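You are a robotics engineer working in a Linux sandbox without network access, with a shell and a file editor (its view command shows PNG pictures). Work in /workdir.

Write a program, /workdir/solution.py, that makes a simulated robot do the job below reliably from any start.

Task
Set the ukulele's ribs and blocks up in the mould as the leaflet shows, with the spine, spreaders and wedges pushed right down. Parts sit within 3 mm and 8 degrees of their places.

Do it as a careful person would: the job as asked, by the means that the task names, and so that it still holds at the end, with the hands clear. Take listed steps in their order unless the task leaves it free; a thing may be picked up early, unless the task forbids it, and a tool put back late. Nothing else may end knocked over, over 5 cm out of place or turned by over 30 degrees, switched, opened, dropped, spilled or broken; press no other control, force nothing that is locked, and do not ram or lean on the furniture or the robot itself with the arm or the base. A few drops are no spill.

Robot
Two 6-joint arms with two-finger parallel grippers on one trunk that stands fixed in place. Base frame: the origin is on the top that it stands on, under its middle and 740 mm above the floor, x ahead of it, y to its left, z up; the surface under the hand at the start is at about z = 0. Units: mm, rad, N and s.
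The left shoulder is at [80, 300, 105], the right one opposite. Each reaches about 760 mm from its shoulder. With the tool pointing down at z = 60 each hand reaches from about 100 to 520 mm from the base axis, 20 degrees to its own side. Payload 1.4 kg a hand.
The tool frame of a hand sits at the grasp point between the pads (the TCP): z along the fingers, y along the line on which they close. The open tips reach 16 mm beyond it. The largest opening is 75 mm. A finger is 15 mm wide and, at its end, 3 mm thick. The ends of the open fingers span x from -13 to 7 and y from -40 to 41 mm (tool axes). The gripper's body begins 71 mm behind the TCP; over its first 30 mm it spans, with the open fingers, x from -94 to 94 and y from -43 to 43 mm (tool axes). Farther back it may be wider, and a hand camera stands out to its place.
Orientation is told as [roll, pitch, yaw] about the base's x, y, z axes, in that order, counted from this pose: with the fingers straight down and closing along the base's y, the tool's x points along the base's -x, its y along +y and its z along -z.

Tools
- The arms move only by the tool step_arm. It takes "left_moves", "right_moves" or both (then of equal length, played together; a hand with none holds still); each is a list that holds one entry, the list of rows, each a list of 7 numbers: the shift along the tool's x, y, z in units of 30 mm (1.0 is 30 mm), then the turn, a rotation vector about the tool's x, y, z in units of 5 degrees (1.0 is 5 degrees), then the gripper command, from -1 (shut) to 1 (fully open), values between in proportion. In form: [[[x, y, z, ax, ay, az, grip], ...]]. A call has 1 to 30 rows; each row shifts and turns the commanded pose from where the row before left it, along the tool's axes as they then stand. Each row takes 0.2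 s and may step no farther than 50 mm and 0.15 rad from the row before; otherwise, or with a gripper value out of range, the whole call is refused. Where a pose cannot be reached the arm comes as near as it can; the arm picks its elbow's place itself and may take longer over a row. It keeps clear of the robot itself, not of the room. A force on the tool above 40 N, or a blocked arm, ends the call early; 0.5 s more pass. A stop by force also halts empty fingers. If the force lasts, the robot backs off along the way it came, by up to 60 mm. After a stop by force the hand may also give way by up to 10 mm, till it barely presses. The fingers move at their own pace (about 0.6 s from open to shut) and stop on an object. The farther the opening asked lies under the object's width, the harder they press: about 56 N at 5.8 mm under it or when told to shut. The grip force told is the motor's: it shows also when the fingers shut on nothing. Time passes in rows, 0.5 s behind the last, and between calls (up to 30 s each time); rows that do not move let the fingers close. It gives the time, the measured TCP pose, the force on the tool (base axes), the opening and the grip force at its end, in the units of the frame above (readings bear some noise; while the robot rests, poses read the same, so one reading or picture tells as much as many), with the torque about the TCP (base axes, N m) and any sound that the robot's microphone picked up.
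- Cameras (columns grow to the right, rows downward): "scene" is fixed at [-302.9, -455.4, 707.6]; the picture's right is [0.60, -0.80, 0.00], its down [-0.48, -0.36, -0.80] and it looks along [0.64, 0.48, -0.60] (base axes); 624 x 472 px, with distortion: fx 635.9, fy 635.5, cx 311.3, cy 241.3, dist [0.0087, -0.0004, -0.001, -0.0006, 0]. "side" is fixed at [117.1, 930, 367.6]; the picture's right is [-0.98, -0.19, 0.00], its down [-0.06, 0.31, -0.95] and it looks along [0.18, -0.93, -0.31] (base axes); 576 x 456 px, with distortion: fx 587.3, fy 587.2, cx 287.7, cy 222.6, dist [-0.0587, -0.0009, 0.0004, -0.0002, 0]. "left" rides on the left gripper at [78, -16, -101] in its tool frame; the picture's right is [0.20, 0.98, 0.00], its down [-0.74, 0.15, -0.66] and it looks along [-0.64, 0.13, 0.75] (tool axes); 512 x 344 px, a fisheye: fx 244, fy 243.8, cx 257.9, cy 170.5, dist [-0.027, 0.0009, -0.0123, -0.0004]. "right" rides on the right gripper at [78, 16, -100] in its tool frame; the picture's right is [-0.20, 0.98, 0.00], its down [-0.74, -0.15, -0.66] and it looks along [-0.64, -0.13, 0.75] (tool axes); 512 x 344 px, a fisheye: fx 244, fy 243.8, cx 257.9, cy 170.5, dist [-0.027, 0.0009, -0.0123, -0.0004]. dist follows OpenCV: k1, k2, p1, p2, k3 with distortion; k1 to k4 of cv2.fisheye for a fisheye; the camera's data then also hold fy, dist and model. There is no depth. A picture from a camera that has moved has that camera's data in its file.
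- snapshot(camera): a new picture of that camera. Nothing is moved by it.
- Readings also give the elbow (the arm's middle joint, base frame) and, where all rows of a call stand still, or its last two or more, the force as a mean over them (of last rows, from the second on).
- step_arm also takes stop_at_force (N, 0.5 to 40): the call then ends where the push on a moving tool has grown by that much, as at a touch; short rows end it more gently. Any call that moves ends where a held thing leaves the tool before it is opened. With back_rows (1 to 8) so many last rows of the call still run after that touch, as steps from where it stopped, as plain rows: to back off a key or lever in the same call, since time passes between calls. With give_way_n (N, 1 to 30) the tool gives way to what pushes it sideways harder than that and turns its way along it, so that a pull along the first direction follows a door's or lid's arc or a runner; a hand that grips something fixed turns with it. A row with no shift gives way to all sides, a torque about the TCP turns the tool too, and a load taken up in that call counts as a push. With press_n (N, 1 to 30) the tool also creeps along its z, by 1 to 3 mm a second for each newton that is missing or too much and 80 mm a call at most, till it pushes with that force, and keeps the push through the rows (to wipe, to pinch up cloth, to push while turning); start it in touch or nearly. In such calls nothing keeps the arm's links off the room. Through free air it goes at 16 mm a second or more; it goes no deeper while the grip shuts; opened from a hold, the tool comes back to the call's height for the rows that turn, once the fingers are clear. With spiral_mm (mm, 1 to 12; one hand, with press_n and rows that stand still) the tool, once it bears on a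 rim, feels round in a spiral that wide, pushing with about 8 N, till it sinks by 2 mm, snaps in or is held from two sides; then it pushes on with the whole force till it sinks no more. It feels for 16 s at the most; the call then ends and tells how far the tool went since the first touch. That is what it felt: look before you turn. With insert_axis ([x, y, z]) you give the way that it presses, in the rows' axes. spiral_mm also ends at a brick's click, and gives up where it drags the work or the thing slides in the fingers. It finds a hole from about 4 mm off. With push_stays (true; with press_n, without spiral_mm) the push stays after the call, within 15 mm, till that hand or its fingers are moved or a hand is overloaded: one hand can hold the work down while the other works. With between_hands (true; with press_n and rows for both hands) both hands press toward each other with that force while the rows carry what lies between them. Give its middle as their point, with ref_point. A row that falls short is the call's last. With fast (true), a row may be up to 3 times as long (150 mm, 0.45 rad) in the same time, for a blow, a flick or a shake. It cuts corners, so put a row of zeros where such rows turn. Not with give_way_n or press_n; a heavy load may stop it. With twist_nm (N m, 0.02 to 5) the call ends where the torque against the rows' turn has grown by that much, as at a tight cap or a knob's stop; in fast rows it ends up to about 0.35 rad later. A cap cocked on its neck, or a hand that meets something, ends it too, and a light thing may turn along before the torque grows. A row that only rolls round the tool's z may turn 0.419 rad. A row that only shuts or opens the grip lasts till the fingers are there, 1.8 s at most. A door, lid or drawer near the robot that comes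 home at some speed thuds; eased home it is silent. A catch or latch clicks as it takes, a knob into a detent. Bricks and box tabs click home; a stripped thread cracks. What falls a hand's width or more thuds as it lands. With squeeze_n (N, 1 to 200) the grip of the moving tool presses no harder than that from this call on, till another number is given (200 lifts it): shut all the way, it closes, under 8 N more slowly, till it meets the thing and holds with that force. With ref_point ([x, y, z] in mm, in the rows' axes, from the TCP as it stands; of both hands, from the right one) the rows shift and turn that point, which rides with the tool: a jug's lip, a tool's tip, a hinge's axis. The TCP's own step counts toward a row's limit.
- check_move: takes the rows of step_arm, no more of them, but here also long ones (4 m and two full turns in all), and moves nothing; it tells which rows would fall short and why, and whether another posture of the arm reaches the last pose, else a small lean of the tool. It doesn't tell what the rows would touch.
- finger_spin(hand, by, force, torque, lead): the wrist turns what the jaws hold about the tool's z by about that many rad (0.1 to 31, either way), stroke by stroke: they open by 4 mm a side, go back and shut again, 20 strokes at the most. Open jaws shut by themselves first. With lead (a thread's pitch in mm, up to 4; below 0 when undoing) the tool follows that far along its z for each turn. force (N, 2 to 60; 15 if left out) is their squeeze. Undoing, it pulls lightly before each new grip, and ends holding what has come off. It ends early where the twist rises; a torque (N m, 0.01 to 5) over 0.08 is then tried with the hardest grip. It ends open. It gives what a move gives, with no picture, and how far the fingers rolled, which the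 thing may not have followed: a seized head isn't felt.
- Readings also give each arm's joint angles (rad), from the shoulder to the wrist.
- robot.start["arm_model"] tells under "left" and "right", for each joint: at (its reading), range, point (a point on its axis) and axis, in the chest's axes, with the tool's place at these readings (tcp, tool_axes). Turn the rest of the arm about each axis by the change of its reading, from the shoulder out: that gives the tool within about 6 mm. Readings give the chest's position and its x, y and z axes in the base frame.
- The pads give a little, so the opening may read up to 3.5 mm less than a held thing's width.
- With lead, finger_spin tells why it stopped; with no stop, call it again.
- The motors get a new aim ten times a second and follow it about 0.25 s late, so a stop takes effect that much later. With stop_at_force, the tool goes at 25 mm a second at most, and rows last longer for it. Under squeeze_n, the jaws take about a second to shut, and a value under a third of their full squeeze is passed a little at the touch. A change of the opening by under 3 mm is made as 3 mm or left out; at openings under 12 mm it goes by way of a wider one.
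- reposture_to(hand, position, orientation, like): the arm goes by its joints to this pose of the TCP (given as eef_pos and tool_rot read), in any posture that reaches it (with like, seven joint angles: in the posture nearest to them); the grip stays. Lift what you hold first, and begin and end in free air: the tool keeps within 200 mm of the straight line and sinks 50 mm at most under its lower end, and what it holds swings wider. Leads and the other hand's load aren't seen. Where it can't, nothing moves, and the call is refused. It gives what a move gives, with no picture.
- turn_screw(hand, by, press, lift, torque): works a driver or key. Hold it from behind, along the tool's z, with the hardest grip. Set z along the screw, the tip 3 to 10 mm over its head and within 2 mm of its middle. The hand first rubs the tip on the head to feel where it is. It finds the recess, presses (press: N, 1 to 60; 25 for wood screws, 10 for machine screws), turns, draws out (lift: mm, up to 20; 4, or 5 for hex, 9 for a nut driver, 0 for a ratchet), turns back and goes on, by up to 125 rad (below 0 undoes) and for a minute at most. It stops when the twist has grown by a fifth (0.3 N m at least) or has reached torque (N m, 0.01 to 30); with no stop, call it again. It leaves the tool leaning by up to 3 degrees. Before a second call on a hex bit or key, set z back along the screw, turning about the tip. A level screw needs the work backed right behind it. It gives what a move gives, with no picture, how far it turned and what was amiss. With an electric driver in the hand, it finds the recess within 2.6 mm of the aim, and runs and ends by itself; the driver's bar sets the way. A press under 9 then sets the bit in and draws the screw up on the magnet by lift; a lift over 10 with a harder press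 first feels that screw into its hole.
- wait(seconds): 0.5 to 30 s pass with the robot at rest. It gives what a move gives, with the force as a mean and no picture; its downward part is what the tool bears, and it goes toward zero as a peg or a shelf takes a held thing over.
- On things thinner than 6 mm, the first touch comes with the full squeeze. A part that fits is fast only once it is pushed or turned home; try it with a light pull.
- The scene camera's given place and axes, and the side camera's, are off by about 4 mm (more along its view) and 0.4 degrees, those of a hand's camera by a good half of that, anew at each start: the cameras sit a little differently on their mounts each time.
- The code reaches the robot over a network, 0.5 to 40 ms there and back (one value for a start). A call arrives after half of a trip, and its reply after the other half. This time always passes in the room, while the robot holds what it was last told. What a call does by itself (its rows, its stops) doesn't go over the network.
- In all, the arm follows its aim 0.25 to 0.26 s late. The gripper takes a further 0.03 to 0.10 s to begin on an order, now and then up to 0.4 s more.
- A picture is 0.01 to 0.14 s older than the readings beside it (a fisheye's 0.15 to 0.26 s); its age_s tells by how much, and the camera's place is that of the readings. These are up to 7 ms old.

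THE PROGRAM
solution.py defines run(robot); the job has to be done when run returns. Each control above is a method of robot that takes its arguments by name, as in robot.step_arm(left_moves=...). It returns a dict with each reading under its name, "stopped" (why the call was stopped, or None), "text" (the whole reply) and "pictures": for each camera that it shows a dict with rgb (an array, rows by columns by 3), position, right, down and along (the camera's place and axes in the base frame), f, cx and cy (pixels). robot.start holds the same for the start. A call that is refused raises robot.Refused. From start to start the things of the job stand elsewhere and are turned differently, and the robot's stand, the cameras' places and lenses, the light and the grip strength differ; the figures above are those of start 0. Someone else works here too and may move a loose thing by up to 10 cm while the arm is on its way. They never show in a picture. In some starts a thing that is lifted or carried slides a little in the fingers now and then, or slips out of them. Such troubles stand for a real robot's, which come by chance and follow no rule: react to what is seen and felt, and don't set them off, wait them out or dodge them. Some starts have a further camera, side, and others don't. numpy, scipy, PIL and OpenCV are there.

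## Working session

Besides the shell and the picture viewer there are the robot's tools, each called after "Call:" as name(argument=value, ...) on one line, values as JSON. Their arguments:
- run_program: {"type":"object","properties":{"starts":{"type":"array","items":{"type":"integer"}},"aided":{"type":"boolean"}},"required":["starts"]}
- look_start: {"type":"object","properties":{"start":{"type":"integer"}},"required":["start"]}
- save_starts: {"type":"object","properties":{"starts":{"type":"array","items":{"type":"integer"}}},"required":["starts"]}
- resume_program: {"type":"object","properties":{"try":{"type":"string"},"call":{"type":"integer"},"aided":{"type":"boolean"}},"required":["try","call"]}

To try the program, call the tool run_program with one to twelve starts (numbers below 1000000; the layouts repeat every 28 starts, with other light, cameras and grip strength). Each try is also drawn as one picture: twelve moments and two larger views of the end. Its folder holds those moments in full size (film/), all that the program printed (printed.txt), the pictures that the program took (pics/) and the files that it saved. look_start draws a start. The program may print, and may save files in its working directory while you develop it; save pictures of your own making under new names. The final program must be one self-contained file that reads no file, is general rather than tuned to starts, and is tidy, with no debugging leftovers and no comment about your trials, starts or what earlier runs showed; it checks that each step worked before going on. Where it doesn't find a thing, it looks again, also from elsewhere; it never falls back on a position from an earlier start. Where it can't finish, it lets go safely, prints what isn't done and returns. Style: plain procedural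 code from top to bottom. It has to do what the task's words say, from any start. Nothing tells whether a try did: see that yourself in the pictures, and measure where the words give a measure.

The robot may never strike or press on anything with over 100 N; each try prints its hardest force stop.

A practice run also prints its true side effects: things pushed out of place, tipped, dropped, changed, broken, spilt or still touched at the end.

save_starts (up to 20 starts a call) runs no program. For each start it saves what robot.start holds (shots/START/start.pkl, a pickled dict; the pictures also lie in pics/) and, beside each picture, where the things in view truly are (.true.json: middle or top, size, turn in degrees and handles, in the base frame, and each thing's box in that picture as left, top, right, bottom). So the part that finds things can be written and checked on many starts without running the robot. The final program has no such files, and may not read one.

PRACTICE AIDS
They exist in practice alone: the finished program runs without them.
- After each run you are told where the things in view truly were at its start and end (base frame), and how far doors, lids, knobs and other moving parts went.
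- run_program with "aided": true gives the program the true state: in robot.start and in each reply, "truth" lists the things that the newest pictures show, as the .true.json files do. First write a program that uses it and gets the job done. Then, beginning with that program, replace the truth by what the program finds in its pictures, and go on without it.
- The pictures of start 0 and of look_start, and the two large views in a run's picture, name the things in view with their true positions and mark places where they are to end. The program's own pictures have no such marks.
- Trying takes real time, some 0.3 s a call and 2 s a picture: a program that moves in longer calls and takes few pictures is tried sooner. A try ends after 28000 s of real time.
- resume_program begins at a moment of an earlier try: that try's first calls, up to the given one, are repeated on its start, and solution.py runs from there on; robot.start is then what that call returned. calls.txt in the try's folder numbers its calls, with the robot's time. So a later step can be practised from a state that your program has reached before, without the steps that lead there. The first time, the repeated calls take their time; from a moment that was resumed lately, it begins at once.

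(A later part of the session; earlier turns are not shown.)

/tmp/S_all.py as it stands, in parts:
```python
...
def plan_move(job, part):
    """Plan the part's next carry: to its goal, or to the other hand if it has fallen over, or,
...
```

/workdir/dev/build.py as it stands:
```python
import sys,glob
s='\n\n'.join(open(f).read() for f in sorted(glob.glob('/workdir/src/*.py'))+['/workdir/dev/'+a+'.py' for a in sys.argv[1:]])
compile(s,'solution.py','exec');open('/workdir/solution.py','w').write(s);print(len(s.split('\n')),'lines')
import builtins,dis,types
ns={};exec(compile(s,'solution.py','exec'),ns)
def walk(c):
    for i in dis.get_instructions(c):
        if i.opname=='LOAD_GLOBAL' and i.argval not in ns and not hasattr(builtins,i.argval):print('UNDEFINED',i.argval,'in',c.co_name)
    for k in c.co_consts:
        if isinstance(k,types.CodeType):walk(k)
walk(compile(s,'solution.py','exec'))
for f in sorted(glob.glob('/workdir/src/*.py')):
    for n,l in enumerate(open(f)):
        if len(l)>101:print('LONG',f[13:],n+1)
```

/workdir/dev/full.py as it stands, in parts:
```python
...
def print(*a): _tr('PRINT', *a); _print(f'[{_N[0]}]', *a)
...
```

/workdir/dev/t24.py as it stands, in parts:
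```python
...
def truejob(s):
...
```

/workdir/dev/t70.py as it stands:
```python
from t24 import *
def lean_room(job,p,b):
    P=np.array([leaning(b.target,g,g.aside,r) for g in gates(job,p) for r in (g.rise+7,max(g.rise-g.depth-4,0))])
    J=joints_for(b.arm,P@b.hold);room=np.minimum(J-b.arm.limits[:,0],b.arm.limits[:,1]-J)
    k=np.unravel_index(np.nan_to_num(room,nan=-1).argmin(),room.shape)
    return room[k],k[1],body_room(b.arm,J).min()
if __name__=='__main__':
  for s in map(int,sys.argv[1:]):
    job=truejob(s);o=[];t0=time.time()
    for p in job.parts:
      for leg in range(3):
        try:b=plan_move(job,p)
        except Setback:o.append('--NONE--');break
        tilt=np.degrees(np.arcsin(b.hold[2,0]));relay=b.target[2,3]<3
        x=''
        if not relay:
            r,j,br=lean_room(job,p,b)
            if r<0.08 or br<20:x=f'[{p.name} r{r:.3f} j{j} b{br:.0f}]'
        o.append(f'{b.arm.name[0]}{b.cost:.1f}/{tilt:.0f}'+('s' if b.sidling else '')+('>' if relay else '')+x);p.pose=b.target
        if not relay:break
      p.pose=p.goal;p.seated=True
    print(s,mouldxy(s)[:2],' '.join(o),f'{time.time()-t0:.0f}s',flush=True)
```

```bash
cd /workdir/dev; cat > t77.py <<'E'
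from t24 import *
for s,i in ((16,6),(16,1),(26,3),(16,8)):
    job=truejob(s)
    for p in job.parts[:i]:p.pose=p.goal;p.seated=True
    p=job.parts[i];o=[]
    for k in range(5):
        b=plan_move(job,p);p.tried.append(b)
        o.append(f'{b.arm.name[0]}{b.cost:.1f}/{np.degrees(np.arcsin(b.hold[2,0])):.0f}/{b.hold[:3,3].round()}'+('>' if b.target[2,3]<3 else ''))
    print(s,p.name,*o,flush=True)
E
(python3 t70.py $(seq 0 10) > /tmp/a4.txt 2>&1 & (python3 t70.py $(seq 11 27) > /tmp/b4.txt 2>&1; python3 t77.py > /tmp/c4.txt 2>&1); wait); cat /tmp/a4.txt /tmp/b4.txt| sed 's/\[[a-z][^]]*\]//g'; cat /tmp/c4.txt
```

```text
0 [310. 120.] l1.8/0 r2.6/-16 l3.6/-8 l7.0/16> l1.7/0 r3.7/-28 l2.0/0 l5.1/-36 l2.4/-8 l2.7/-16 l3.5/-24 24s
1 [360. -30.] l2.2/-8 r2.2/-8 r5.2/8> r3.4/-28 r2.6/-8 r1.2/-8 l2.3/-8 r2.3/-8 r2.9/-16 l4.0/-40 r3.5/-24 23s
2 [310.  20.] l1.8/0 r2.2/-8 l3.7/-24 r2.6/0 r1.2/-8 l2.1/0 r5.1/-8 l5.0/16> l2.4/-8 l3.0/-24 r3.8/-28 19s
3 [ 360. -230.] r1.8/0 r1.8/0 r2.8/-16 r2.4/0 r1.1/0 l3.7/-36 r2.3/-8 r2.4/-8 r2.6/-16 r3.3/-8 13s
4 [310.  20.] l1.8/0 r2.2/-8 l3.1/-24 l2.1/0 r3.3/0> r1.2/-8 l2.3/-8 r3.4/-8 l2.9/-16 l3.0/-24 r3.8/-28 10s
5 [360. -30.] l2.2/-8 r2.2/-8 r3.4/-28 r1.9/0 r1.2/-8 l2.3/-8 r2.3/-8 l6.1/16> r2.7/-16 l4.0/-40 r3.5/-24 25s
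6 [360. 120.] l1.8/0 r2.8/-16 l2.8/-16 l14.1/28s> l1.7/0 r3.3/0> l1.2/-8 l2.3/-8 l2.4/-8 l2.4/-8 l3.0/-24 l3.8/-28 29s
7 [360. 120.] l1.8/0 r2.8/-16 l2.8/-16 l13.1/24s> l1.7/0 r4.7/-32 l2.0/0 l2.6/0 l2.4/-8 l3.0/-24 l3.8/-28 30s
8 [ 360. -130.] l2.6/-16 r2.1/0 r2.8/-16 r3.2/-24 r3.3/0> r1.2/0 l2.5/-16 r2.6/-8 r2.4/-8 r3.2/-28 r3.3/-16 11s
9 [360. 120.] l1.8/0 r2.8/-16 l2.8/-16 l16.2/28s> l1.7/0 l3.8/-28 l2.3/-8 r4.7/-36 l2.4/-8 l3.0/-24 l3.8/-28 31s
10 [ 360. -130.] l2.6/-16 r2.1/0 r4.6/0> r2.8/-16 r1.7/0 r3.4/-8> r1.2/0 l2.5/-16 r2.3/-8 r2.4/-8 r3.2/-28 r3.3/-16 30s
11 [360. 120.] l1.8/0 r2.8/-16 l2.8/-16 l2.0/0 r3.3/0> l1.2/-8 l2.2/-8 r4.7/-36 l2.4/-8 l3.0/-24 l3.8/-28 12s
12 [360.  70.] l1.8/0 r2.6/-16 l3.1/-24 l1.7/0 r3.3/0> l1.2/-8 l2.2/0 l2.8/-16 l3.5/-16 l3.0/-24 r4.1/-32 11s
13 [360. 120.] l1.8/0 r2.8/-16 l2.8/-16 l8.1/16> l1.7/0 r4.7/-32 l2.2/-8 l2.3/-8 l3.6/8 l3.0/-24 l3.8/-28 28s
14 [310. 120.] l1.8/0 r2.6/-16 l2.8/-16 l1.7/0 r3.2/0> l1.1/0 l2.0/0 r3.5/-28 l2.4/-8 l2.7/-16 l3.5/-24 12s
15 [260.  70.] l1.8/0 r2.2/-8 r3.5/-28 l2.0/0 r1.6/-16 l2.0/0 r6.0/16> r2.3/-8 l3.2/-8 l2.8/-16 l4.2/-24 27s
16 [360. 120.] l1.8/0 r2.8/-16 l3.1/-24 l2.7/0 r4.7/-32 l2.2/-8 r5.2/-36 l2.4/-8 l3.0/-24 l3.8/-28 11s
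17 [360. 120.] l1.8/0 r3.8/-16 l3.2/-24 l1.7/0 r4.7/-32 l2.3/-8 r4.9/-36 l2.4/-8 l3.0/-24 l3.8/-28 13s
18 [360.  70.] l1.8/0 r2.6/-16 l3.1/-24 l9.3/32s> l1.7/0 r2.9/-24 l2.2/-8 r3.4/-16 l3.6/0 l3.0/-24 r4.1/-32 24s
19 [360. -30.] l2.2/-8 r2.2/-8 r3.4/-28 r1.9/0 r3.3/0> r1.2/-8 l2.3/-8 r5.3/16> r2.3/-8 l4.3/-32 l4.0/-40 r3.5/-24 21s
20 [360.  70.] l1.8/0 r2.8/-16 l3.1/-24 l1.7/0 r3.6/-16> l1.2/-8 l2.3/-8 r5.3/-24 l3.5/0 l3.0/-24 r4.1/-32 13s
21 [360.  70.] l1.8/0 r2.6/-16 l3.1/-24 l1.7/0 r3.3/0> l1.2/-8 l2.0/0 r3.9/-28 l3.6/0 l3.0/-24 r4.1/-32 12s
22 [360.  70.] l1.8/0 r2.6/-16 l3.1/-24 l1.7/0 r2.9/-24 l2.2/-8 r3.3/-28 l2.8/-16 l3.0/-24 r4.1/-32 9s
23 [360.  70.] l1.8/0 r2.6/-16 l3.1/-24 l1.7/0 r3.3/0> l1.2/-8 l2.5/-16 r3.3/-28 l2.7/-8 l3.0/-24 r4.1/-32 11s
24 [360.  70.] l1.8/0 r2.6/-16 l3.1/-24 l1.7/0 r3.3/0> l1.2/-8 l2.0/0 l2.8/-16 l3.5/0 l3.0/-24 r4.1/-32 11s
25 [360.  70.] l1.8/0 r2.6/-16 l3.1/-24 l1.7/0 r3.3/0> l1.2/-8 l2.3/-8 r4.7/16> l2.3/-8 l2.8/-16 l3.0/-24 r4.1/-32 23s
26 [360. -30.] l2.2/-8 r2.2/-8 r4.0/-24 l3.2/-24 r1.2/-8 l2.3/-8 r2.8/-16 l5.0/16> r2.7/-16 l4.0/-40 r3.5/-24 17s
27 [ 360. -130.] l2.6/-16 r2.1/0 r2.8/-16 r1.7/0 r3.4/-8> r1.2/0 l2.5/-16 r2.4/0 r2.9/-8 r3.2/-28 r3.3/-16 10s
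16 short spreader r5.2/-36/[-25.  -0.  43.] r4.5/8/[-1.  0. 36.]> r4.9/16/[-2.  0. 36.]> r5.1/-8/[ 1. -0. 36.]> r5.1/-8/[-1.  0. 36.]>
16 right rib r2.8/-16/[-12. -16.  58.] r3.7/-16/[-31. -25.  58.] l3.9/24/[ 6. -5. 56.] l4.3/32/[-33. -26.  57.] r4.4/-28/[-10. -15.  58.]
26 tail block l3.2/-24/[ 0.  1. 71.] l3.7/16/[ 0.  2. 76.] l4.2/-24/[ 0.  1. 71.] l4.7/24/[ 0.  1. 76.] l5.3/-40/[ 0.  3. 74.]
16 neck wedge l3.0/-24/[-4.  0. 91.] l4.0/-24/[-4.  0. 91.] l4.6/-44/[-9.  0. 84.] l6.6/-44/[-9.  0. 84.] l7.0/-16/[-5.  0. 87.]
```

```bash
cd /workdir/dev; (timeout 500 python3 t60.py 7 > /tmp/a5.txt 2>&1 & timeout 500 python3 t60.py 1 > /tmp/b5.txt 2>&1; wait); tail -n 20 /tmp/a5.txt /tmp/b5.txt | cut -c1-200; cd ..; python3 dev/build.py
```

```text
==> /tmp/a5.txt <==
7 [360. 120.] neck block [ -76. -154.] l6.0/0> r2.8/16 HO[-207.  -65.  118.] l3.4/28 31s
7 [360. 120.] spine [  12. -294.] l4.5/24 HO[  58. -232.  164.] r4.7/32 5s
7 [360. 120.] short spreader [-228. -258.] r3.1/0 HO[-72. 247. 116.] l2.8/16 9s
7 [360. 120.] tail wedge [  68. -185.] r9.4/16> r4.0/0 HO[-210. -168.  132.] l3.8/28 16s

==> /tmp/b5.txt <==
1 [360. -30.] neck block [-130. -198.] r2.5/8 HO[-206.  -18.  164.] l3.8/40 9s
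1 [360. -30.] spine [  89. -344.] r6.2/0> l9.4/0> l2.4/0 HO[ -54. -221.  126.] r1.6/16 20s
1 [360. -30.] short spreader [-125. -368.] r2.7/0 HO[-126.  219.  124.] l3.2/24 10s
1 [360. -30.] tail wedge [  88. -171.] r7.6/8> r2.9/0 HO[-103.  247.  106.] l3.8/28 18s
2240 lines
```

Call:
run_program(starts=[196,202,203,205,209,212,214,216,219,222,197,201])

```text
start 196: the program ran to its end; ended at 722 s after 452 calls; force stops 0; side effects: none; picture: runs/060_start196/film.png
truly, at the start (base frame, mm): bent mahogany rib middle [310.0, -60.0, 28.0], turned -90.0 degrees; bent mahogany rib middle [308.0, 309.0, 28.0], turned 86.0 degrees; wide neck block middle [180.0, -42.0, 36.0], turned -94.0 degrees; narrow tail block middle [138.0, 227.0, 36.0], turned -104.0 degrees; notched spine middle [350.0, -200.0, 20.0], turned -11.0 degrees; long spreader middle [393.0, 399.0, 24.0], turned 168.0 degrees; short spreader middle [211.0, -215.0, 24.0], turned -125.0 degrees; medium spreader middle [210.0, 403.0, 24.0], turned 11.0 degrees; walnut wedge middle [375.0, -32.0, 48.0], turned 0.0 degrees; walnut wedge middle [375.0, 272.0, 48.0], turned 0.0 degrees; black jack socket middle [278.0, -435.0, 11.0], turned -90.0 degrees; brass saddle middle [278.0, 456.0, 7.0], turned -90.0 degrees; leaflet middle [570.0, 108.0, 133.0], turned -89.0 degrees; blue tone potentiometer middle [209.0, -435.0, 18.0], turned -90.0 degrees; brass thumb nut middle [228.0, 458.0, 5.0], turned -90.0 degrees; brass saddle middle [278.0, 504.0, 7.0], turned -90.0 degrees
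truly, at the end (base frame, mm): bent mahogany rib middle [309.0, 80.0, 43.0], turned -90.0 degrees; bent mahogany rib middle [309.0, 160.0, 43.0], turned 90.0 degrees; wide neck block middle [416.0, 120.0, 46.0], turned -90.0 degrees; narrow tail block middle [202.0, 120.0, 46.0], turned -89.0 degrees; notched spine middle [310.0, 120.0, 30.0], turned 0.0 degrees; long spreader middle [250.0, 120.0, 39.0], turned 91.0 degrees; short spreader middle [332.0, 120.0, 39.0], turned -90.0 degrees; medium spreader middle [378.0, 120.0, 39.0], turned -90.0 degrees; walnut wedge middle [218.0, 120.0, 54.0], turned 1.0 degrees; walnut wedge middle [401.0, 120.0, 54.0], turned 0.0 degrees; large volume potentiometer middle [139.0, -435.0, 18.0], turned -90.0 degrees; blue tone potentiometer middle [209.0, -435.0, 18.0], turned -90.0 degrees; large volume potentiometer middle [69.0, -435.0, 18.0], turned -90.0 degrees; brass thumb nut middle [228.0, 458.0, 5.0], turned -90.0 degrees; brass thumb nut middle [228.0, 507.0, 5.0], turned -90.0 degrees; white spacer collar middle [177.0, 548.0, 4.0], turned -90.0 degrees
All parts are in their places.

start 202: the program ran to its end; ended at 1758 s after 1326 calls; force stops 0; side effects: uk long is still touched; picture: runs/060_start202/film.png
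truly, at the start (base frame, mm): bent mahogany rib middle [360.0, -60.0, 28.0], turned -90.0 degrees; bent mahogany rib middle [360.0, 300.0, 28.0], turned 90.0 degrees; wide neck block middle [215.0, -29.0, 36.0], turned -76.0 degrees; narrow tail block middle [157.0, 266.0, 36.0], turned 157.0 degrees; notched spine middle [386.0, -212.0, 20.0], turned -159.0 degrees; long spreader middle [491.0, 414.0, 24.0], turned 26.0 degrees; short spreader middle [170.0, -175.0, 24.0], turned 99.0 degrees; medium spreader middle [310.0, 376.0, 24.0], turned 179.0 degrees; walnut wedge middle [425.0, -32.0, 48.0], turned 0.0 degrees; walnut wedge middle [425.0, 272.0, 48.0], turned 0.0 degrees; black jack socket middle [328.0, -435.0, 11.0], turned -90.0 degrees; brass saddle middle [328.0, 456.0, 7.0], turned -90.0 degrees; blue tone potentiometer middle [259.0, -435.0, 18.0], turned -90.0 degrees; brass thumb nut middle [278.0, 458.0, 5.0], turned -90.0 degrees; brass saddle middle [328.0, 504.0, 7.0], turned -90.0 degrees; brass thumb nut middle [278.0, 507.0, 5.0], turned -90.0 degrees
truly, at the end (base frame, mm): bent mahogany rib middle [360.0, 79.0, 43.0], turned -90.0 degrees; bent mahogany rib middle [359.0, 161.0, 43.0], turned 90.0 degrees; wide neck block middle [465.0, 120.0, 46.0], turned 90.0 degrees; narrow tail block middle [253.0, 120.0, 46.0], turned 90.0 degrees; notched spine middle [359.0, 121.0, 30.0], turned 0.0 degrees; long spreader middle [130.0, 404.0, 163.0], turned 59.0 degrees; short spreader middle [170.0, -175.0, 24.0], turned 99.0 degrees; medium spreader middle [310.0, 376.0, 24.0], turned 179.0 degrees; walnut wedge middle [425.0, -32.0, 48.0], turned 0.0 degrees; walnut wedge middle [425.0, 272.0, 48.0], turned 0.0 degrees; large volume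 potentiometer middle [119.0, -435.0, 18.0], turned -90.0 degrees; large volume potentiometer middle [189.0, -435.0, 18.0], turned -90.0 degrees; brass thumb nut middle [278.0, 458.0, 5.0], turned -90.0 degrees; blue tone potentiometer middle [259.0, -435.0, 18.0], turned -90.0 degrees; white spacer collar middle [227.0, 548.0, 4.0], turned -90.0 degrees; tapered control panel middle [120.0, -600.0, 11.0], turned -90.0 degrees
Trouble while setting the long spreader: it does not go into its place.
Trouble while setting the long spreader: it does not go into its place.
Trouble while setting the long spreader: it does not go into its place.
Trouble while setting the long spreader: it does not go into its place.
Trouble while setting the long spreader: it does not go into its place.
Trouble while setting the long spreader: it does not go into its place.
Trouble while setting the long spreader: it does not go into its place.
Trouble while setting the long spreader: it does not go into its place.
Stopping: the long spreader could not be set in its place.
Not done: long spreader, short spreader, medium spreader, neck wedge, tail wedge

start 203: the program ran to its end; ended at 923 s after 587 calls; force stops 0; side effects: none; picture: runs/060_start203/film.png
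truly, at the start (base frame, mm): bent mahogany rib middle [366.0, -106.0, 28.0], turned -91.0 degrees; bent mahogany rib middle [360.0, 300.0, 28.0], turned 90.0 degrees; wide neck block middle [270.0, -35.0, 36.0], turned -81.0 degrees; narrow tail block middle [152.0, 313.0, 36.0], turned -24.0 degrees; notched spine middle [363.0, -184.0, 20.0], turned 4.0 degrees; long spreader middle [359.0, 375.0, 24.0], turned -6.0 degrees; short spreader middle [143.0, -127.0, 24.0], turned -18.0 degrees; medium spreader middle [178.0, 462.0, 24.0], turned -79.0 degrees; walnut wedge middle [425.0, -32.0, 48.0], turned 0.0 degrees; walnut wedge middle [425.0, 272.0, 48.0], turned 0.0 degrees; black jack socket middle [328.0, -435.0, 11.0], turned -90.0 degrees; brass saddle middle [328.0, 456.0, 7.0], turned -90.0 degrees; blue tone potentiometer middle [259.0, -435.0, 18.0], turned -90.0 degrees; brass thumb nut middle [278.0, 458.0, 5.0], turned -90.0 degrees; brass saddle middle [328.0, 504.0, 7.0], turned -90.0 degrees; brass thumb nut middle [278.0, 507.0, 5.0], turned -90.0 degrees
truly, at the end (base frame, mm): 
Trouble while setting the neck wedge: the neck wedge was not where it had been.
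Trouble while setting the neck wedge: there is no free way for the hand.
Trouble while setting the neck wedge: there is no free way for the hand.
Trouble while setting the neck wedge: there is no free way for the hand.
All parts are in their places.

start 205: the program ran to its end; ended at 820 s after 573 calls; force stops 0; side effects: none; picture: runs/060_start205/film.png
truly, at the start (base frame, mm): bent mahogany rib middle [360.0, -60.0, 28.0], turned -90.0 degrees; bent mahogany rib middle [364.0, 315.0, 28.0], turned 86.0 degrees; wide neck block middle [171.0, 93.0, 36.0], turned -73.0 degrees; narrow tail block middle [139.0, 256.0, 36.0], turned -51.0 degrees; notched spine middle [351.0, -171.0, 20.0], turned -18.0 degrees; long spreader middle [458.0, 397.0, 24.0], turned 178.0 degrees; short spreader middle [115.0, -151.0, 24.0], turned -44.0 degrees; medium spreader middle [235.0, 444.0, 24.0], turned 87.0 degrees; walnut wedge middle [425.0, -32.0, 48.0], turned 0.0 degrees; walnut wedge middle [425.0, 272.0, 48.0], turned 0.0 degrees; black jack socket middle [328.0, -435.0, 11.0], turned -90.0 degrees; brass saddle middle [328.0, 456.0, 7.0], turned -90.0 degrees; blue tone potentiometer middle [259.0, -435.0, 18.0], turned -90.0 degrees; brass thumb nut middle [278.0, 458.0, 5.0], turned -90.0 degrees; brass saddle middle [328.0, 504.0, 7.0], turned -90.0 degrees; brass thumb nut middle [278.0, 507.0, 5.0], turned -90.0 degrees
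truly, at the end (base frame, mm): bent mahogany rib middle [359.0, 80.0, 43.0], turned -90.0 degrees; bent mahogany rib middle [359.0, 160.0, 43.0], turned 90.0 degrees; wide neck block middle [466.0, 120.0, 46.0], turned -90.0 degrees; narrow tail block middle [252.0, 120.0, 46.0], turned -91.0 degrees; notched spine middle [360.0, 120.0, 30.0], turned 0.0 degrees; long spreader middle [300.0, 120.0, 39.0], turned 91.0 degrees; short spreader middle [382.0, 120.0, 39.0], turned -90.0 degrees; medium spreader middle [428.0, 121.0, 39.0], turned -90.0 degrees; walnut wedge middle [451.0, 120.0, 54.0], turned 0.0 degrees; walnut wedge middle [268.0, 120.0, 54.0], turned -1.0 degrees; large volume potentiometer middle [119.0, -435.0, 18.0], turned -90.0 degrees; large volume potentiometer middle [189.0, -435.0, 18.0], turned -90.0 degrees; blue tone potentiometer middle [259.0, -435.0, 18.0], turned -90.0 degrees; white spacer collar middle [227.0, 548.0, 4.0], turned -90.0 degrees; tapered control panel middle [120.0, -600.0, 11.0], turned -90.0 degrees; brass thumb nut middle [278.0, 458.0, 5.0], turned -90.0 degrees
Trouble while setting the neck wedge: the fingers did not close on it as they should.
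All parts are in their places.

start 209: the program ran to its end; ended at 868 s after 585 calls; force stops 0; side effects: none; picture: runs/060_start209/film.png
truly, at the start (base frame, mm): bent mahogany rib middle [349.0, -63.0, 28.0], turned -89.0 degrees; bent mahogany rib middle [360.0, 300.0, 28.0], turned 90.0 degrees; wide neck block middle [343.0, -34.0, 36.0], turned -79.0 degrees; narrow tail block middle [161.0, 228.0, 36.0], turned -127.0 degrees; notched spine middle [502.0, -151.0, 20.0], turned -1.0 degrees; long spreader middle [444.0, 401.0, 24.0], turned 20.0 degrees; short spreader middle [160.0, -149.0, 24.0], turned -104.0 degrees; medium spreader middle [154.0, 409.0, 24.0], turned 36.0 degrees; walnut wedge middle [425.0, -32.0, 48.0], turned 0.0 degrees; walnut wedge middle [425.0, 272.0, 48.0], turned 0.0 degrees; black jack socket middle [328.0, -435.0, 11.0], turned -90.0 degrees; brass saddle middle [328.0, 456.0, 7.0], turned -90.0 degrees; blue tone potentiometer middle [259.0, -435.0, 18.0], turned -90.0 degrees; brass thumb nut middle [278.0, 458.0, 5.0], turned -90.0 degrees; brass saddle middle [328.0, 504.0, 7.0], turned -90.0 degrees; leaflet middle [632.0, 166.0, 133.0], turned -90.0 degrees
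truly, at the end (base frame, mm): bent mahogany rib middle [359.0, 80.0, 43.0], turned -90.0 degrees; bent mahogany rib middle [359.0, 160.0, 43.0], turned 90.0 degrees; wide neck block middle [466.0, 120.0, 46.0], turned -90.0 degrees; narrow tail block middle [252.0, 120.0, 46.0], turned -91.0 degrees; notched spine middle [360.0, 120.0, 30.0], turned 0.0 degrees; long spreader middle [300.0, 120.0, 39.0], turned -90.0 degrees; short spreader middle [382.0, 120.0, 39.0], turned -90.0 degrees; medium spreader middle [428.0, 119.0, 39.0], turned 90.0 degrees; walnut wedge middle [267.0, 120.0, 54.0], turned -1.0 degrees; walnut wedge middle [451.0, 120.0, 54.0], turned 0.0 degrees; large volume potentiometer middle [119.0, -435.0, 18.0], turned -90.0 degrees; large volume potentiometer middle [189.0, -435.0, 18.0], turned -90.0 degrees; blue tone potentiometer middle [259.0, -435.0, 18.0], turned -90.0 degrees; white spacer collar middle [227.0, 548.0, 4.0], turned -90.0 degrees; tapered control panel middle [120.0, -600.0, 11.0], turned -90.0 degrees; brass thumb nut middle [278.0, 458.0, 5.0], turned -90.0 degrees
All parts are in their places.

start 212: the program ran to its end; ended at 816 s after 512 calls; force stops 0; side effects: none; picture: runs/060_start212/film.png
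truly, at the start (base frame, mm): bent mahogany rib middle [361.0, -94.0, 28.0], turned -97.0 degrees; bent mahogany rib middle [360.0, 300.0, 28.0], turned 90.0 degrees; wide neck block middle [387.0, -37.0, 36.0], turned -79.0 degrees; narrow tail block middle [139.0, 179.0, 36.0], turned 7.0 degrees; notched spine middle [429.0, -207.0, 20.0], turned 0.0 degrees; long spreader middle [440.0, 394.0, 24.0], turned 0.0 degrees; short spreader middle [133.0, -171.0, 24.0], turned 165.0 degrees; medium spreader middle [248.0, 394.0, 24.0], turned -1.0 degrees; walnut wedge middle [425.0, -32.0, 48.0], turned 0.0 degrees; walnut wedge middle [425.0, 272.0, 48.0], turned 0.0 degrees; black jack socket middle [328.0, -435.0, 11.0], turned -90.0 degrees; brass saddle middle [328.0, 456.0, 7.0], turned -90.0 degrees; blue tone potentiometer middle [259.0, -435.0, 18.0], turned -90.0 degrees; brass thumb nut middle [278.0, 458.0, 5.0], turned -90.0 degrees; brass saddle middle [328.0, 504.0, 7.0], turned -90.0 degrees; brass thumb nut middle [278.0, 507.0, 5.0], turned -90.0 degrees
truly, at the end (base frame, mm): bent mahogany rib middle [359.0, 80.0, 43.0], turned -90.0 degrees; bent mahogany rib middle [359.0, 160.0, 43.0], turned 90.0 degrees; wide neck block middle [466.0, 120.0, 46.0], turned -90.0 degrees; narrow tail block middle [252.0, 120.0, 46.0], turned -89.0 degrees; notched spine middle [360.0, 121.0, 30.0], turned 0.0 degrees; long spreader middle [300.0, 120.0, 39.0], turned -91.0 degrees; short spreader middle [382.0, 120.0, 39.0], turned -90.0 degrees; medium spreader middle [428.0, 121.0, 39.0], turned -90.0 degrees; walnut wedge middle [267.0, 119.0, 54.0], turned 1.0 degrees; walnut wedge middle [451.0, 120.0, 54.0], turned -1.0 degrees; large volume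 potentiometer middle [119.0, -435.0, 18.0], turned -90.0 degrees; large volume potentiometer middle [189.0, -435.0, 18.0], turned -90.0 degrees; blue tone potentiometer middle [259.0, -435.0, 18.0], turned -90.0 degrees; white spacer collar middle [227.0, 548.0, 4.0], turned -90.0 degrees; tapered control panel middle [120.0, -600.0, 11.0], turned -90.0 degrees; brass thumb nut middle [278.0, 458.0, 5.0], turned -90.0 degrees
All parts are in their places.

start 214: the program ran to its end; ended at 814 s after 661 calls; force stops 0; side effects: none; picture: runs/060_start214/film.png
truly, at the start (base frame, mm): bent mahogany rib middle [356.0, -123.0, 28.0], turned -86.0 degrees; bent mahogany rib middle [375.0, 279.0, 28.0], turned 82.0 degrees; wide neck block middle [170.0, 20.0, 36.0], turned -73.0 degrees; narrow tail block middle [114.0, 224.0, 36.0], turned 83.0 degrees; notched spine middle [436.0, -289.0, 20.0], turned -80.0 degrees; long spreader middle [446.0, 377.0, 24.0], turned -3.0 degrees; short spreader middle [94.0, -80.0, 24.0], turned -58.0 degrees; medium spreader middle [153.0, 378.0, 24.0], turned -87.0 degrees; walnut wedge middle [425.0, -82.0, 48.0], turned 0.0 degrees; walnut wedge middle [425.0, 222.0, 48.0], turned 0.0 degrees; brass saddle middle [328.0, 406.0, 7.0], turned -90.0 degrees; brass thumb nut middle [278.0, 408.0, 5.0], turned -90.0 degrees; brass saddle middle [328.0, 454.0, 7.0], turned -90.0 degrees; black jack socket middle [328.0, -485.0, 11.0], turned -90.0 degrees; black tailpiece middle [380.0, 490.0, 6.0], turned 0.0 degrees; silver bridge bar middle [437.0, 490.0, 6.0], turned 0.0 degrees
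truly, at the end (base frame, mm): bent mahogany rib middle [360.0, 30.0, 43.0], turned -90.0 degrees; bent mahogany rib middle [360.0, 110.0, 43.0], turned 90.0 degrees; wide neck block middle [466.0, 70.0, 46.0], turned 90.0 degrees; narrow tail block middle [252.0, 70.0, 46.0], turned -91.0 degrees; notched spine middle [360.0, 71.0, 30.0], turned 0.0 degrees; long spreader middle [300.0, 71.0, 39.0], turned -90.0 degrees; short spreader middle [382.0, 70.0, 39.0], turned -90.0 degrees; medium spreader middle [428.0, 70.0, 39.0], turned -90.0 degrees; walnut wedge middle [267.0, 69.0, 54.0], turned 0.0 degrees; walnut wedge middle [451.0, 71.0, 54.0], turned 0.0 degrees; large volume potentiometer middle [119.0, -485.0, 18.0], turned -90.0 degrees; large volume potentiometer middle [189.0, -485.0, 18.0], turned -90.0 degrees; white spacer collar middle [227.0, 498.0, 4.0], turned -90.0 degrees; blue tone potentiometer middle [259.0, -485.0, 18.0], turned -90.0 degrees; brass thumb nut middle [278.0, 457.0, 5.0], turned -90.0 degrees; white spacer collar middle [227.0, 550.0, 4.0], turned -90.0 degrees
All parts are in their places.

start 216: the program ran to its end; ended at 1184 s after 798 calls; force stops 0; side effects: none; picture: runs/060_start216/film.png
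truly, at the start (base frame, mm): bent mahogany rib middle [360.0, -110.0, 28.0], turned -90.0 degrees; bent mahogany rib middle [365.0, 263.0, 28.0], turned 91.0 degrees; wide neck block middle [352.0, -85.0, 36.0], turned -106.0 degrees; narrow tail block middle [147.0, 155.0, 36.0], turned -96.0 degrees; notched spine middle [512.0, -209.0, 20.0], turned 170.0 degrees; long spreader middle [473.0, 353.0, 24.0], turned -12.0 degrees; short spreader middle [158.0, -218.0, 24.0], turned -74.0 degrees; medium spreader middle [233.0, 332.0, 24.0], turned 1.0 degrees; walnut wedge middle [425.0, -82.0, 48.0], turned 0.0 degrees; walnut wedge middle [425.0, 222.0, 48.0], turned 0.0 degrees; brass saddle middle [328.0, 406.0, 7.0], turned -90.0 degrees; brass thumb nut middle [278.0, 408.0, 5.0], turned -90.0 degrees; brass saddle middle [328.0, 454.0, 7.0], turned -90.0 degrees; black tailpiece middle [380.0, 490.0, 6.0], turned 0.0 degrees; silver bridge bar middle [437.0, 490.0, 6.0], turned 0.0 degrees; brass thumb nut middle [278.0, 457.0, 5.0], turned -90.0 degrees
truly, at the end (base frame, mm): bent mahogany rib middle [359.0, 30.0, 43.0], turned -90.0 degrees; bent mahogany rib middle [359.0, 111.0, 43.0], turned 90.0 degrees; wide neck block middle [466.0, 70.0, 46.0], turned -90.0 degrees; narrow tail block middle [252.0, 70.0, 46.0], turned -91.0 degrees; notched spine middle [360.0, 71.0, 30.0], turned 0.0 degrees; long spreader middle [300.0, 70.0, 39.0], turned -90.0 degrees; short spreader middle [382.0, 71.0, 39.0], turned -90.0 degrees; medium spreader middle [428.0, 71.0, 39.0], turned 89.0 degrees; walnut wedge middle [268.0, 69.0, 54.0], turned -1.0 degrees; walnut wedge middle [451.0, 70.0, 54.0], turned 0.0 degrees; large volume potentiometer middle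 [119.0, -485.0, 18.0], turned -90.0 degrees; large volume potentiometer middle [189.0, -485.0, 18.0], turned -90.0 degrees; white spacer collar middle [227.0, 498.0, 4.0], turned -90.0 degrees; blue tone potentiometer middle [259.0, -485.0, 18.0], turned -90.0 degrees; brass thumb nut middle [278.0, 457.0, 5.0], turned -90.0 degrees; white spacer collar middle [227.0, 550.0, 4.0], turned -90.0 degrees
Trouble while setting the right rib: it does not go into its place.
Trouble while setting the right rib: it does not go into its place.
Trouble while setting the right rib: it does not go into its place.
All parts are in their places.

start 219: the program ran to its end; ended at 791 s after 505 calls; force stops 0; side effects: none; picture: runs/060_start219/film.png
truly, at the start (base frame, mm): bent mahogany rib middle [360.0, -110.0, 28.0], turned -90.0 degrees; bent mahogany rib middle [360.0, 250.0, 28.0], turned 90.0 degrees; wide neck block middle [260.0, -81.0, 36.0], turned -100.0 degrees; narrow tail block middle [285.0, 228.0, 36.0], turned -74.0 degrees; notched spine middle [433.0, -245.0, 20.0], turned 131.0 degrees; long spreader middle [546.0, 377.0, 24.0], turned 17.0 degrees; short spreader middle [179.0, -200.0, 24.0], turned 142.0 degrees; medium spreader middle [305.0, 337.0, 24.0], turned 21.0 degrees; walnut wedge middle [425.0, -82.0, 48.0], turned 0.0 degrees; walnut wedge middle [425.0, 222.0, 48.0], turned 0.0 degrees; brass saddle middle [328.0, 406.0, 7.0], turned -90.0 degrees; brass thumb nut middle [278.0, 408.0, 5.0], turned -90.0 degrees; brass saddle middle [328.0, 454.0, 7.0], turned -90.0 degrees; black tailpiece middle [380.0, 490.0, 6.0], turned 0.0 degrees; silver bridge bar middle [437.0, 490.0, 6.0], turned 0.0 degrees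; brass thumb nut middle [278.0, 457.0, 5.0], turned -90.0 degrees
truly, at the end (base frame, mm): bent mahogany rib middle [359.0, 30.0, 43.0], turned -90.0 degrees; bent mahogany rib middle [359.0, 110.0, 43.0], turned 90.0 degrees; wide neck block middle [466.0, 70.0, 46.0], turned -90.0 degrees; narrow tail block middle [252.0, 70.0, 46.0], turned -90.0 degrees; notched spine middle [360.0, 71.0, 30.0], turned 0.0 degrees; long spreader middle [300.0, 70.0, 39.0], turned -90.0 degrees; short spreader middle [382.0, 70.0, 39.0], turned -90.0 degrees; medium spreader middle [429.0, 71.0, 39.0], turned -91.0 degrees; walnut wedge middle [268.0, 70.0, 54.0], turned 0.0 degrees; walnut wedge middle [451.0, 70.0, 54.0], turned 0.0 degrees; large volume potentiometer middle [119.0, -485.0, 18.0], turned -90.0 degrees; large volume potentiometer middle [189.0, -485.0, 18.0], turned -90.0 degrees; white spacer collar middle [227.0, 498.0, 4.0], turned -90.0 degrees; blue tone potentiometer middle [259.0, -485.0, 18.0], turned -90.0 degrees; white spacer collar middle [227.0, 550.0, 4.0], turned -90.0 degrees; brass thumb nut middle [278.0, 457.0, 5.0], turned -90.0 degrees
All parts are in their places.

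start 222: the program ran to its end; ended at 783 s after 482 calls; force stops 0; side effects: none; picture: runs/060_start222/film.png
truly, at the start (base frame, mm): bent mahogany rib middle [371.0, -222.0, 28.0], turned -85.0 degrees; bent mahogany rib middle [360.0, 150.0, 28.0], turned 90.0 degrees; wide neck block middle [261.0, -188.0, 36.0], turned -66.0 degrees; narrow tail block middle [108.0, 123.0, 36.0], turned -26.0 degrees; notched spine middle [427.0, -333.0, 20.0], turned -20.0 degrees; long spreader middle [468.0, 256.0, 24.0], turned 7.0 degrees; short spreader middle [267.0, -311.0, 24.0], turned 164.0 degrees; medium spreader middle [199.0, 255.0, 24.0], turned 4.0 degrees; walnut wedge middle [425.0, -182.0, 48.0], turned 0.0 degrees; walnut wedge middle [425.0, 122.0, 48.0], turned 0.0 degrees; brass saddle middle [328.0, 306.0, 7.0], turned -90.0 degrees; brass saddle middle [328.0, 354.0, 7.0], turned -90.0 degrees; black tailpiece middle [380.0, 390.0, 6.0], turned 0.0 degrees; silver bridge bar middle [437.0, 390.0, 6.0], turned 0.0 degrees; brass thumb nut middle [278.0, 308.0, 5.0], turned -90.0 degrees; brass saddle middle [328.0, 402.0, 7.0], turned -90.0 degrees
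truly, at the end (base frame, mm): bent mahogany rib middle [359.0, -70.0, 43.0], turned -90.0 degrees; bent mahogany rib middle [359.0, 10.0, 43.0], turned 90.0 degrees; wide neck block middle [466.0, -30.0, 46.0], turned -90.0 degrees; narrow tail block middle [252.0, -30.0, 46.0], turned 90.0 degrees; notched spine middle [360.0, -30.0, 30.0], turned 0.0 degrees; long spreader middle [300.0, -29.0, 39.0], turned -90.0 degrees; short spreader middle [382.0, -30.0, 39.0], turned -90.0 degrees; medium spreader middle [428.0, -30.0, 39.0], turned 90.0 degrees; walnut wedge middle [451.0, -31.0, 54.0], turned 0.0 degrees; walnut wedge middle [267.0, -30.0, 54.0], turned -1.0 degrees; white spacer collar middle [227.0, 450.0, 4.0], turned -90.0 degrees; large volume potentiometer middle [119.0, -585.0, 18.0], turned -90.0 degrees; large volume potentiometer middle [189.0, -585.0, 18.0], turned -90.0 degrees; brass saddle middle [328.0, 450.0, 7.0], turned -90.0 degrees; blue tone potentiometer middle [259.0, -585.0, 18.0], turned -90.0 degrees; brass saddle middle [328.0, 306.0, 7.0], turned -90.0 degrees
All parts are in their places.

start 197: the program ran to its end; ended at 803 s after 495 calls; force stops 0; side effects: none; picture: runs/060_start197/film.png
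truly, at the start (base frame, mm): bent mahogany rib middle [366.0, -214.0, 28.0], turned -90.0 degrees; bent mahogany rib middle [360.0, 150.0, 28.0], turned 90.0 degrees; wide neck block middle [208.0, -238.0, 36.0], turned 95.0 degrees; narrow tail block middle [199.0, 69.0, 36.0], turned 174.0 degrees; notched spine middle [433.0, -390.0, 20.0], turned -70.0 degrees; long spreader middle [392.0, 243.0, 24.0], turned -24.0 degrees; short spreader middle [256.0, -395.0, 24.0], turned -95.0 degrees; medium spreader middle [163.0, 131.0, 24.0], turned 15.0 degrees; walnut wedge middle [425.0, -182.0, 48.0], turned 0.0 degrees; walnut wedge middle [425.0, 122.0, 48.0], turned 0.0 degrees; brass saddle middle [328.0, 306.0, 7.0], turned -90.0 degrees; brass saddle middle [328.0, 354.0, 7.0], turned -90.0 degrees; black tailpiece middle [380.0, 390.0, 6.0], turned 0.0 degrees; silver bridge bar middle [437.0, 390.0, 6.0], turned 0.0 degrees; brass thumb nut middle [278.0, 308.0, 5.0], turned -90.0 degrees; brass saddle middle [328.0, 402.0, 7.0], turned -90.0 degrees
truly, at the end (base frame, mm): bent mahogany rib middle [359.0, -70.0, 43.0], turned -90.0 degrees; bent mahogany rib middle [359.0, 10.0, 43.0], turned 90.0 degrees; wide neck block middle [465.0, -30.0, 46.0], turned 90.0 degrees; narrow tail block middle [252.0, -30.0, 46.0], turned 90.0 degrees; notched spine middle [358.0, -30.0, 30.0], turned 0.0 degrees; long spreader middle [300.0, -30.0, 39.0], turned -90.0 degrees; short spreader middle [382.0, -30.0, 39.0], turned 91.0 degrees; medium spreader middle [428.0, -30.0, 39.0], turned 90.0 degrees; walnut wedge middle [450.0, -30.0, 54.0], turned 0.0 degrees; walnut wedge middle [267.0, -29.0, 54.0], turned 0.0 degrees; white spacer collar middle [227.0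, 450.0, 4.0], turned -90.0 degrees; white spacer collar middle [227.0, 398.0, 4.0], turned -90.0 degrees; large volume potentiometer middle [119.0, -585.0, 18.0], turned -90.0 degrees; brass thumb nut middle [278.0, 455.0, 5.0], turned -90.0 degrees; large volume potentiometer middle [189.0, -585.0, 18.0], turned -90.0 degrees; blue tone potentiometer middle [259.0, -585.0, 18.0], turned -90.0 degrees
All parts are in their places.

start 201: the program ran to its end; ended at 877 s after 594 calls; force stops 0; side effects: none; picture: runs/060_start201/film.png
truly, at the start (base frame, mm): bent mahogany rib middle [364.0, -218.0, 28.0], turned -90.0 degrees; bent mahogany rib middle [367.0, 155.0, 28.0], turned 88.0 degrees; wide neck block middle [291.0, -182.0, 36.0], turned -85.0 degrees; narrow tail block middle [172.0, 83.0, 36.0], turned -106.0 degrees; notched spine middle [439.0, -401.0, 20.0], turned 36.0 degrees; long spreader middle [339.0, 247.0, 24.0], turned 19.0 degrees; short spreader middle [260.0, -322.0, 24.0], turned -138.0 degrees; medium spreader middle [145.0, 207.0, 24.0], turned -155.0 degrees; walnut wedge middle [425.0, -182.0, 48.0], turned 0.0 degrees; walnut wedge middle [425.0, 122.0, 48.0], turned 0.0 degrees; brass saddle middle [328.0, 306.0, 7.0], turned -90.0 degrees; brass saddle middle [328.0, 354.0, 7.0], turned -90.0 degrees; black tailpiece middle [380.0, 390.0, 6.0], turned 0.0 degrees; silver bridge bar middle [437.0, 390.0, 6.0], turned 0.0 degrees; brass thumb nut middle [278.0, 308.0, 5.0], turned -90.0 degrees; brass saddle middle [328.0, 402.0, 7.0], turned -90.0 degrees
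truly, at the end (base frame, mm): bent mahogany rib middle [359.0, -69.0, 43.0], turned -90.0 degrees; bent mahogany rib middle [359.0, 10.0, 43.0], turned 90.0 degrees; wide neck block middle [466.0, -31.0, 46.0], turned -90.0 degrees; narrow tail block middle [252.0, -30.0, 46.0], turned -91.0 degrees; notched spine middle [359.0, -29.0, 30.0], turned 0.0 degrees; long spreader middle [300.0, -29.0, 39.0], turned -90.0 degrees; short spreader middle [382.0, -29.0, 39.0], turned -89.0 degrees; medium spreader middle [428.0, -29.0, 39.0], turned 90.0 degrees; walnut wedge middle [450.0, -31.0, 54.0], turned 0.0 degrees; walnut wedge middle [267.0, -29.0, 54.0], turned -1.0 degrees; large volume potentiometer middle [119.0, -585.0, 18.0], turned -90.0 degrees; large volume potentiometer middle [189.0, -585.0, 18.0], turned -90.0 degrees; brass thumb nut middle [278.0, 357.0, 5.0], turned -90.0 degrees; brass saddle middle [328.0, 450.0, 7.0], turned -90.0 degrees; brass saddle middle [328.0, 402.0, 7.0], turned -90.0 degrees; blue tone potentiometer middle [259.0, -585.0, 18.0], turned -90.0 degrees
Trouble while setting the right rib: it does not go into its place.
All parts are in their places.
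```

View /workdir/runs/060_start202/film.png

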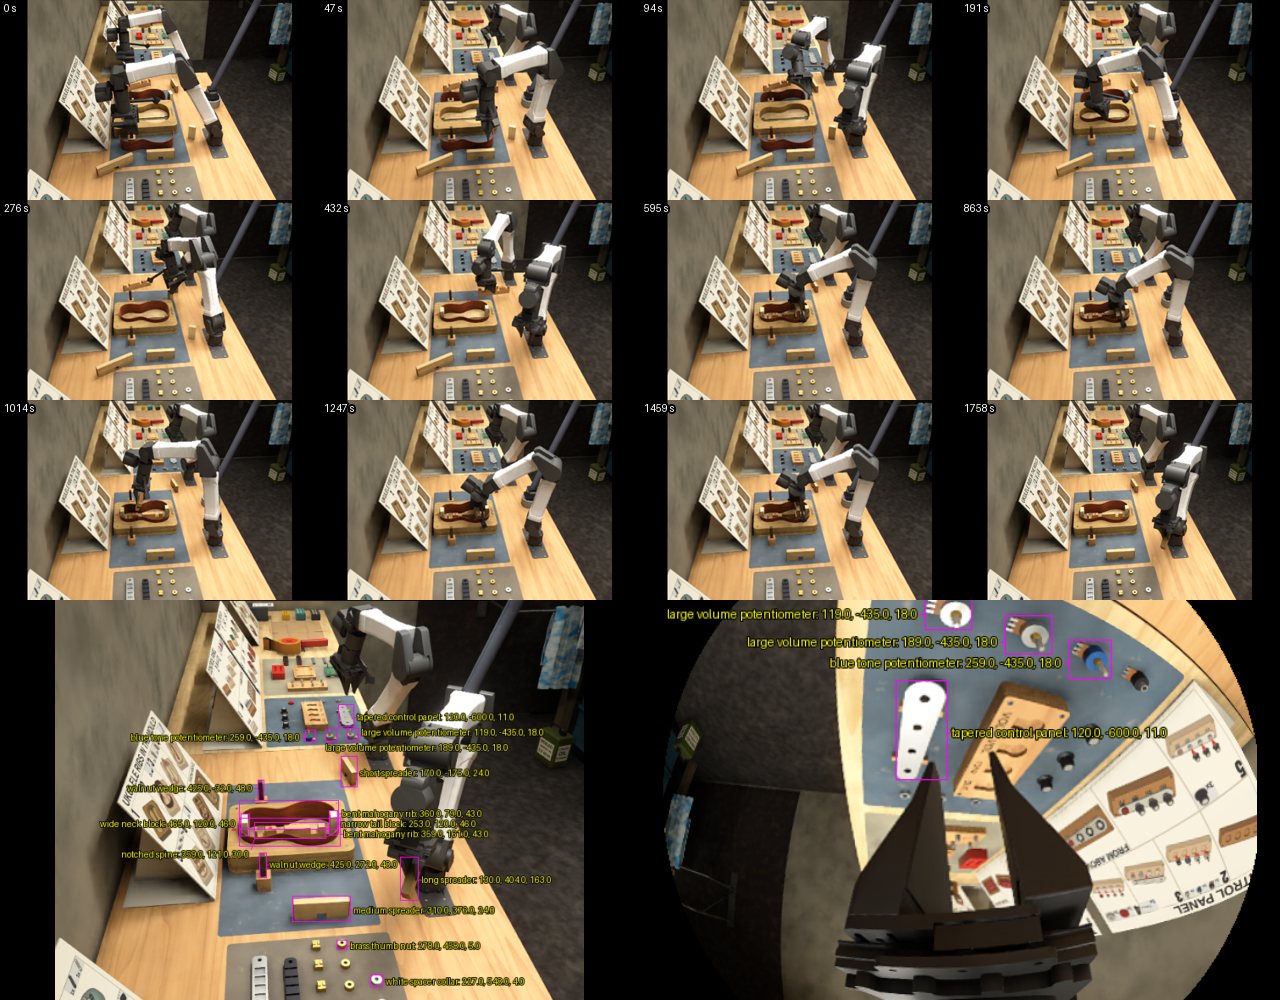

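View /workdir/runs/060_start203/film.png

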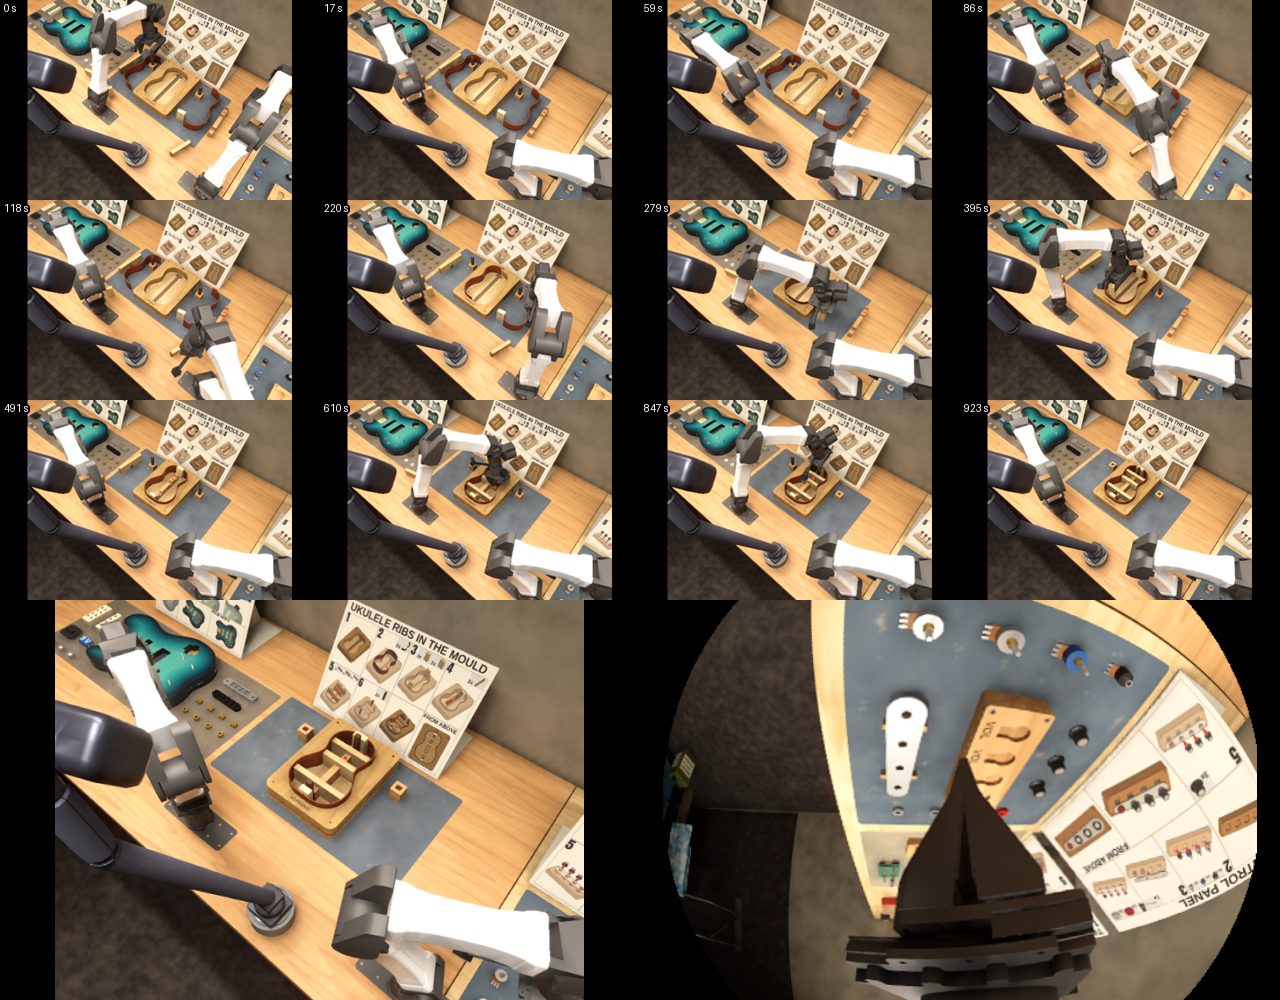

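```bash
cd /workdir; cp solution.py dev/final_060.py; cp -r src dev/src_060; ls runs/060_start202/pics | grep png | awk 'NR>95 && NR<200' | tr '\n' ' '; echo; ls runs/060_start203/pics | grep png | tail -75 | tr '\n' ' '
```

```text
1136_left.png 1139_left.png 1141_left.png 1143_left.png 1145_left.png 1147_left.png 1149_left.png 1153_left.png 1155_left.png 1157_left.png 1159_left.png 1161_left.png 1163_left.png 1165_left.png 1169_left.png 116_right.png 1172_left.png 1174_left.png 1176_left.png 1178_left.png 1180_left.png 1182_left.png 1186_left.png 1189_left.png 118_right.png 1191_left.png 1193_left.png 1195_left.png 1197_left.png 1199_left.png 1203_left.png 1206_left.png 1209_left.png 1211_left.png 1213_left.png 1215_left.png 1217_left.png 121_right.png 1221_left.png 1224_left.png 1226_left.png 1228_left.png 1230_left.png 1232_left.png 1234_left.png 1238_left.png 123_right.png 1241_left.png 1243_left.png 1245_left.png 1247_left.png 1249_left.png 1251_left.png 1255_left.png 1259_left.png 125_right.png 1261_left.png 1263_left.png 1265_left.png 1267_left.png 1269_left.png 1271_left.png 1273_left.png 1275_left.png 1278_left.png 127_right.png 1282_left.png 1284_left.png 1286_left.png 1288_left.png 1290_left.png 1292_left.png 1294_left.png 1298_left.png 129_right.png 1301_left.png 1303_left.png 1305_left.png 1307_left.png 1309_left.png 1311_left.png 1315_left.png 1318_left.png 131_right.png 1320_left.png 1322_left.png 1324_left.png 1326_left.png 1328_left.png 1332_left.png 1335_left.png 1337_left.png 1339_left.png 1341_left.png 1343_left.png 1345_left.png 1349_left.png 1352_left.png 1355_left.png 1357_left.png 1359_left.png 1361_left.png 1363_left.png 1367_left.png 
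432_left.png 435_left.png 437_left.png 439_left.png 443_left.png 445_left.png 447_left.png 449_left.png 451_left.png 455_left.png 460_left.png 463_left.png 466_left.png 468_left.png 470_left.png 474_left.png 476_left.png 480_left.png 482_left.png 484_left.png 486_left.png 488_left.png 492_left.png 494_left.png 496_left.png 500_left.png 504_left.png 508_left.png 510_left.png 515_right.png 517_right.png 519_right.png 522_right.png 524_right.png 526_right.png 528_right.png 530_right.png 536_left.png 538_left.png 542_left.png 544_left.png 551_left.png 553_left.png 555_left.png 557_left.png 559_left.png 562_left.png 564_left.png 566_left.png 568_left.png 570_left.png 572_left.png 574_left.png 576_left.png 580_left.png 585_left.png 588_left.png 590_left.png 592_left.png 596_left.png 598_left.png 600_left.png 602_left.png 604_left.png 606_left.png 608_left.png 610_left.png 612_left.png 616_left.png 621_left.png 624_left.png 626_left.png 628_left.png 630_left.png 632_left.png 
```

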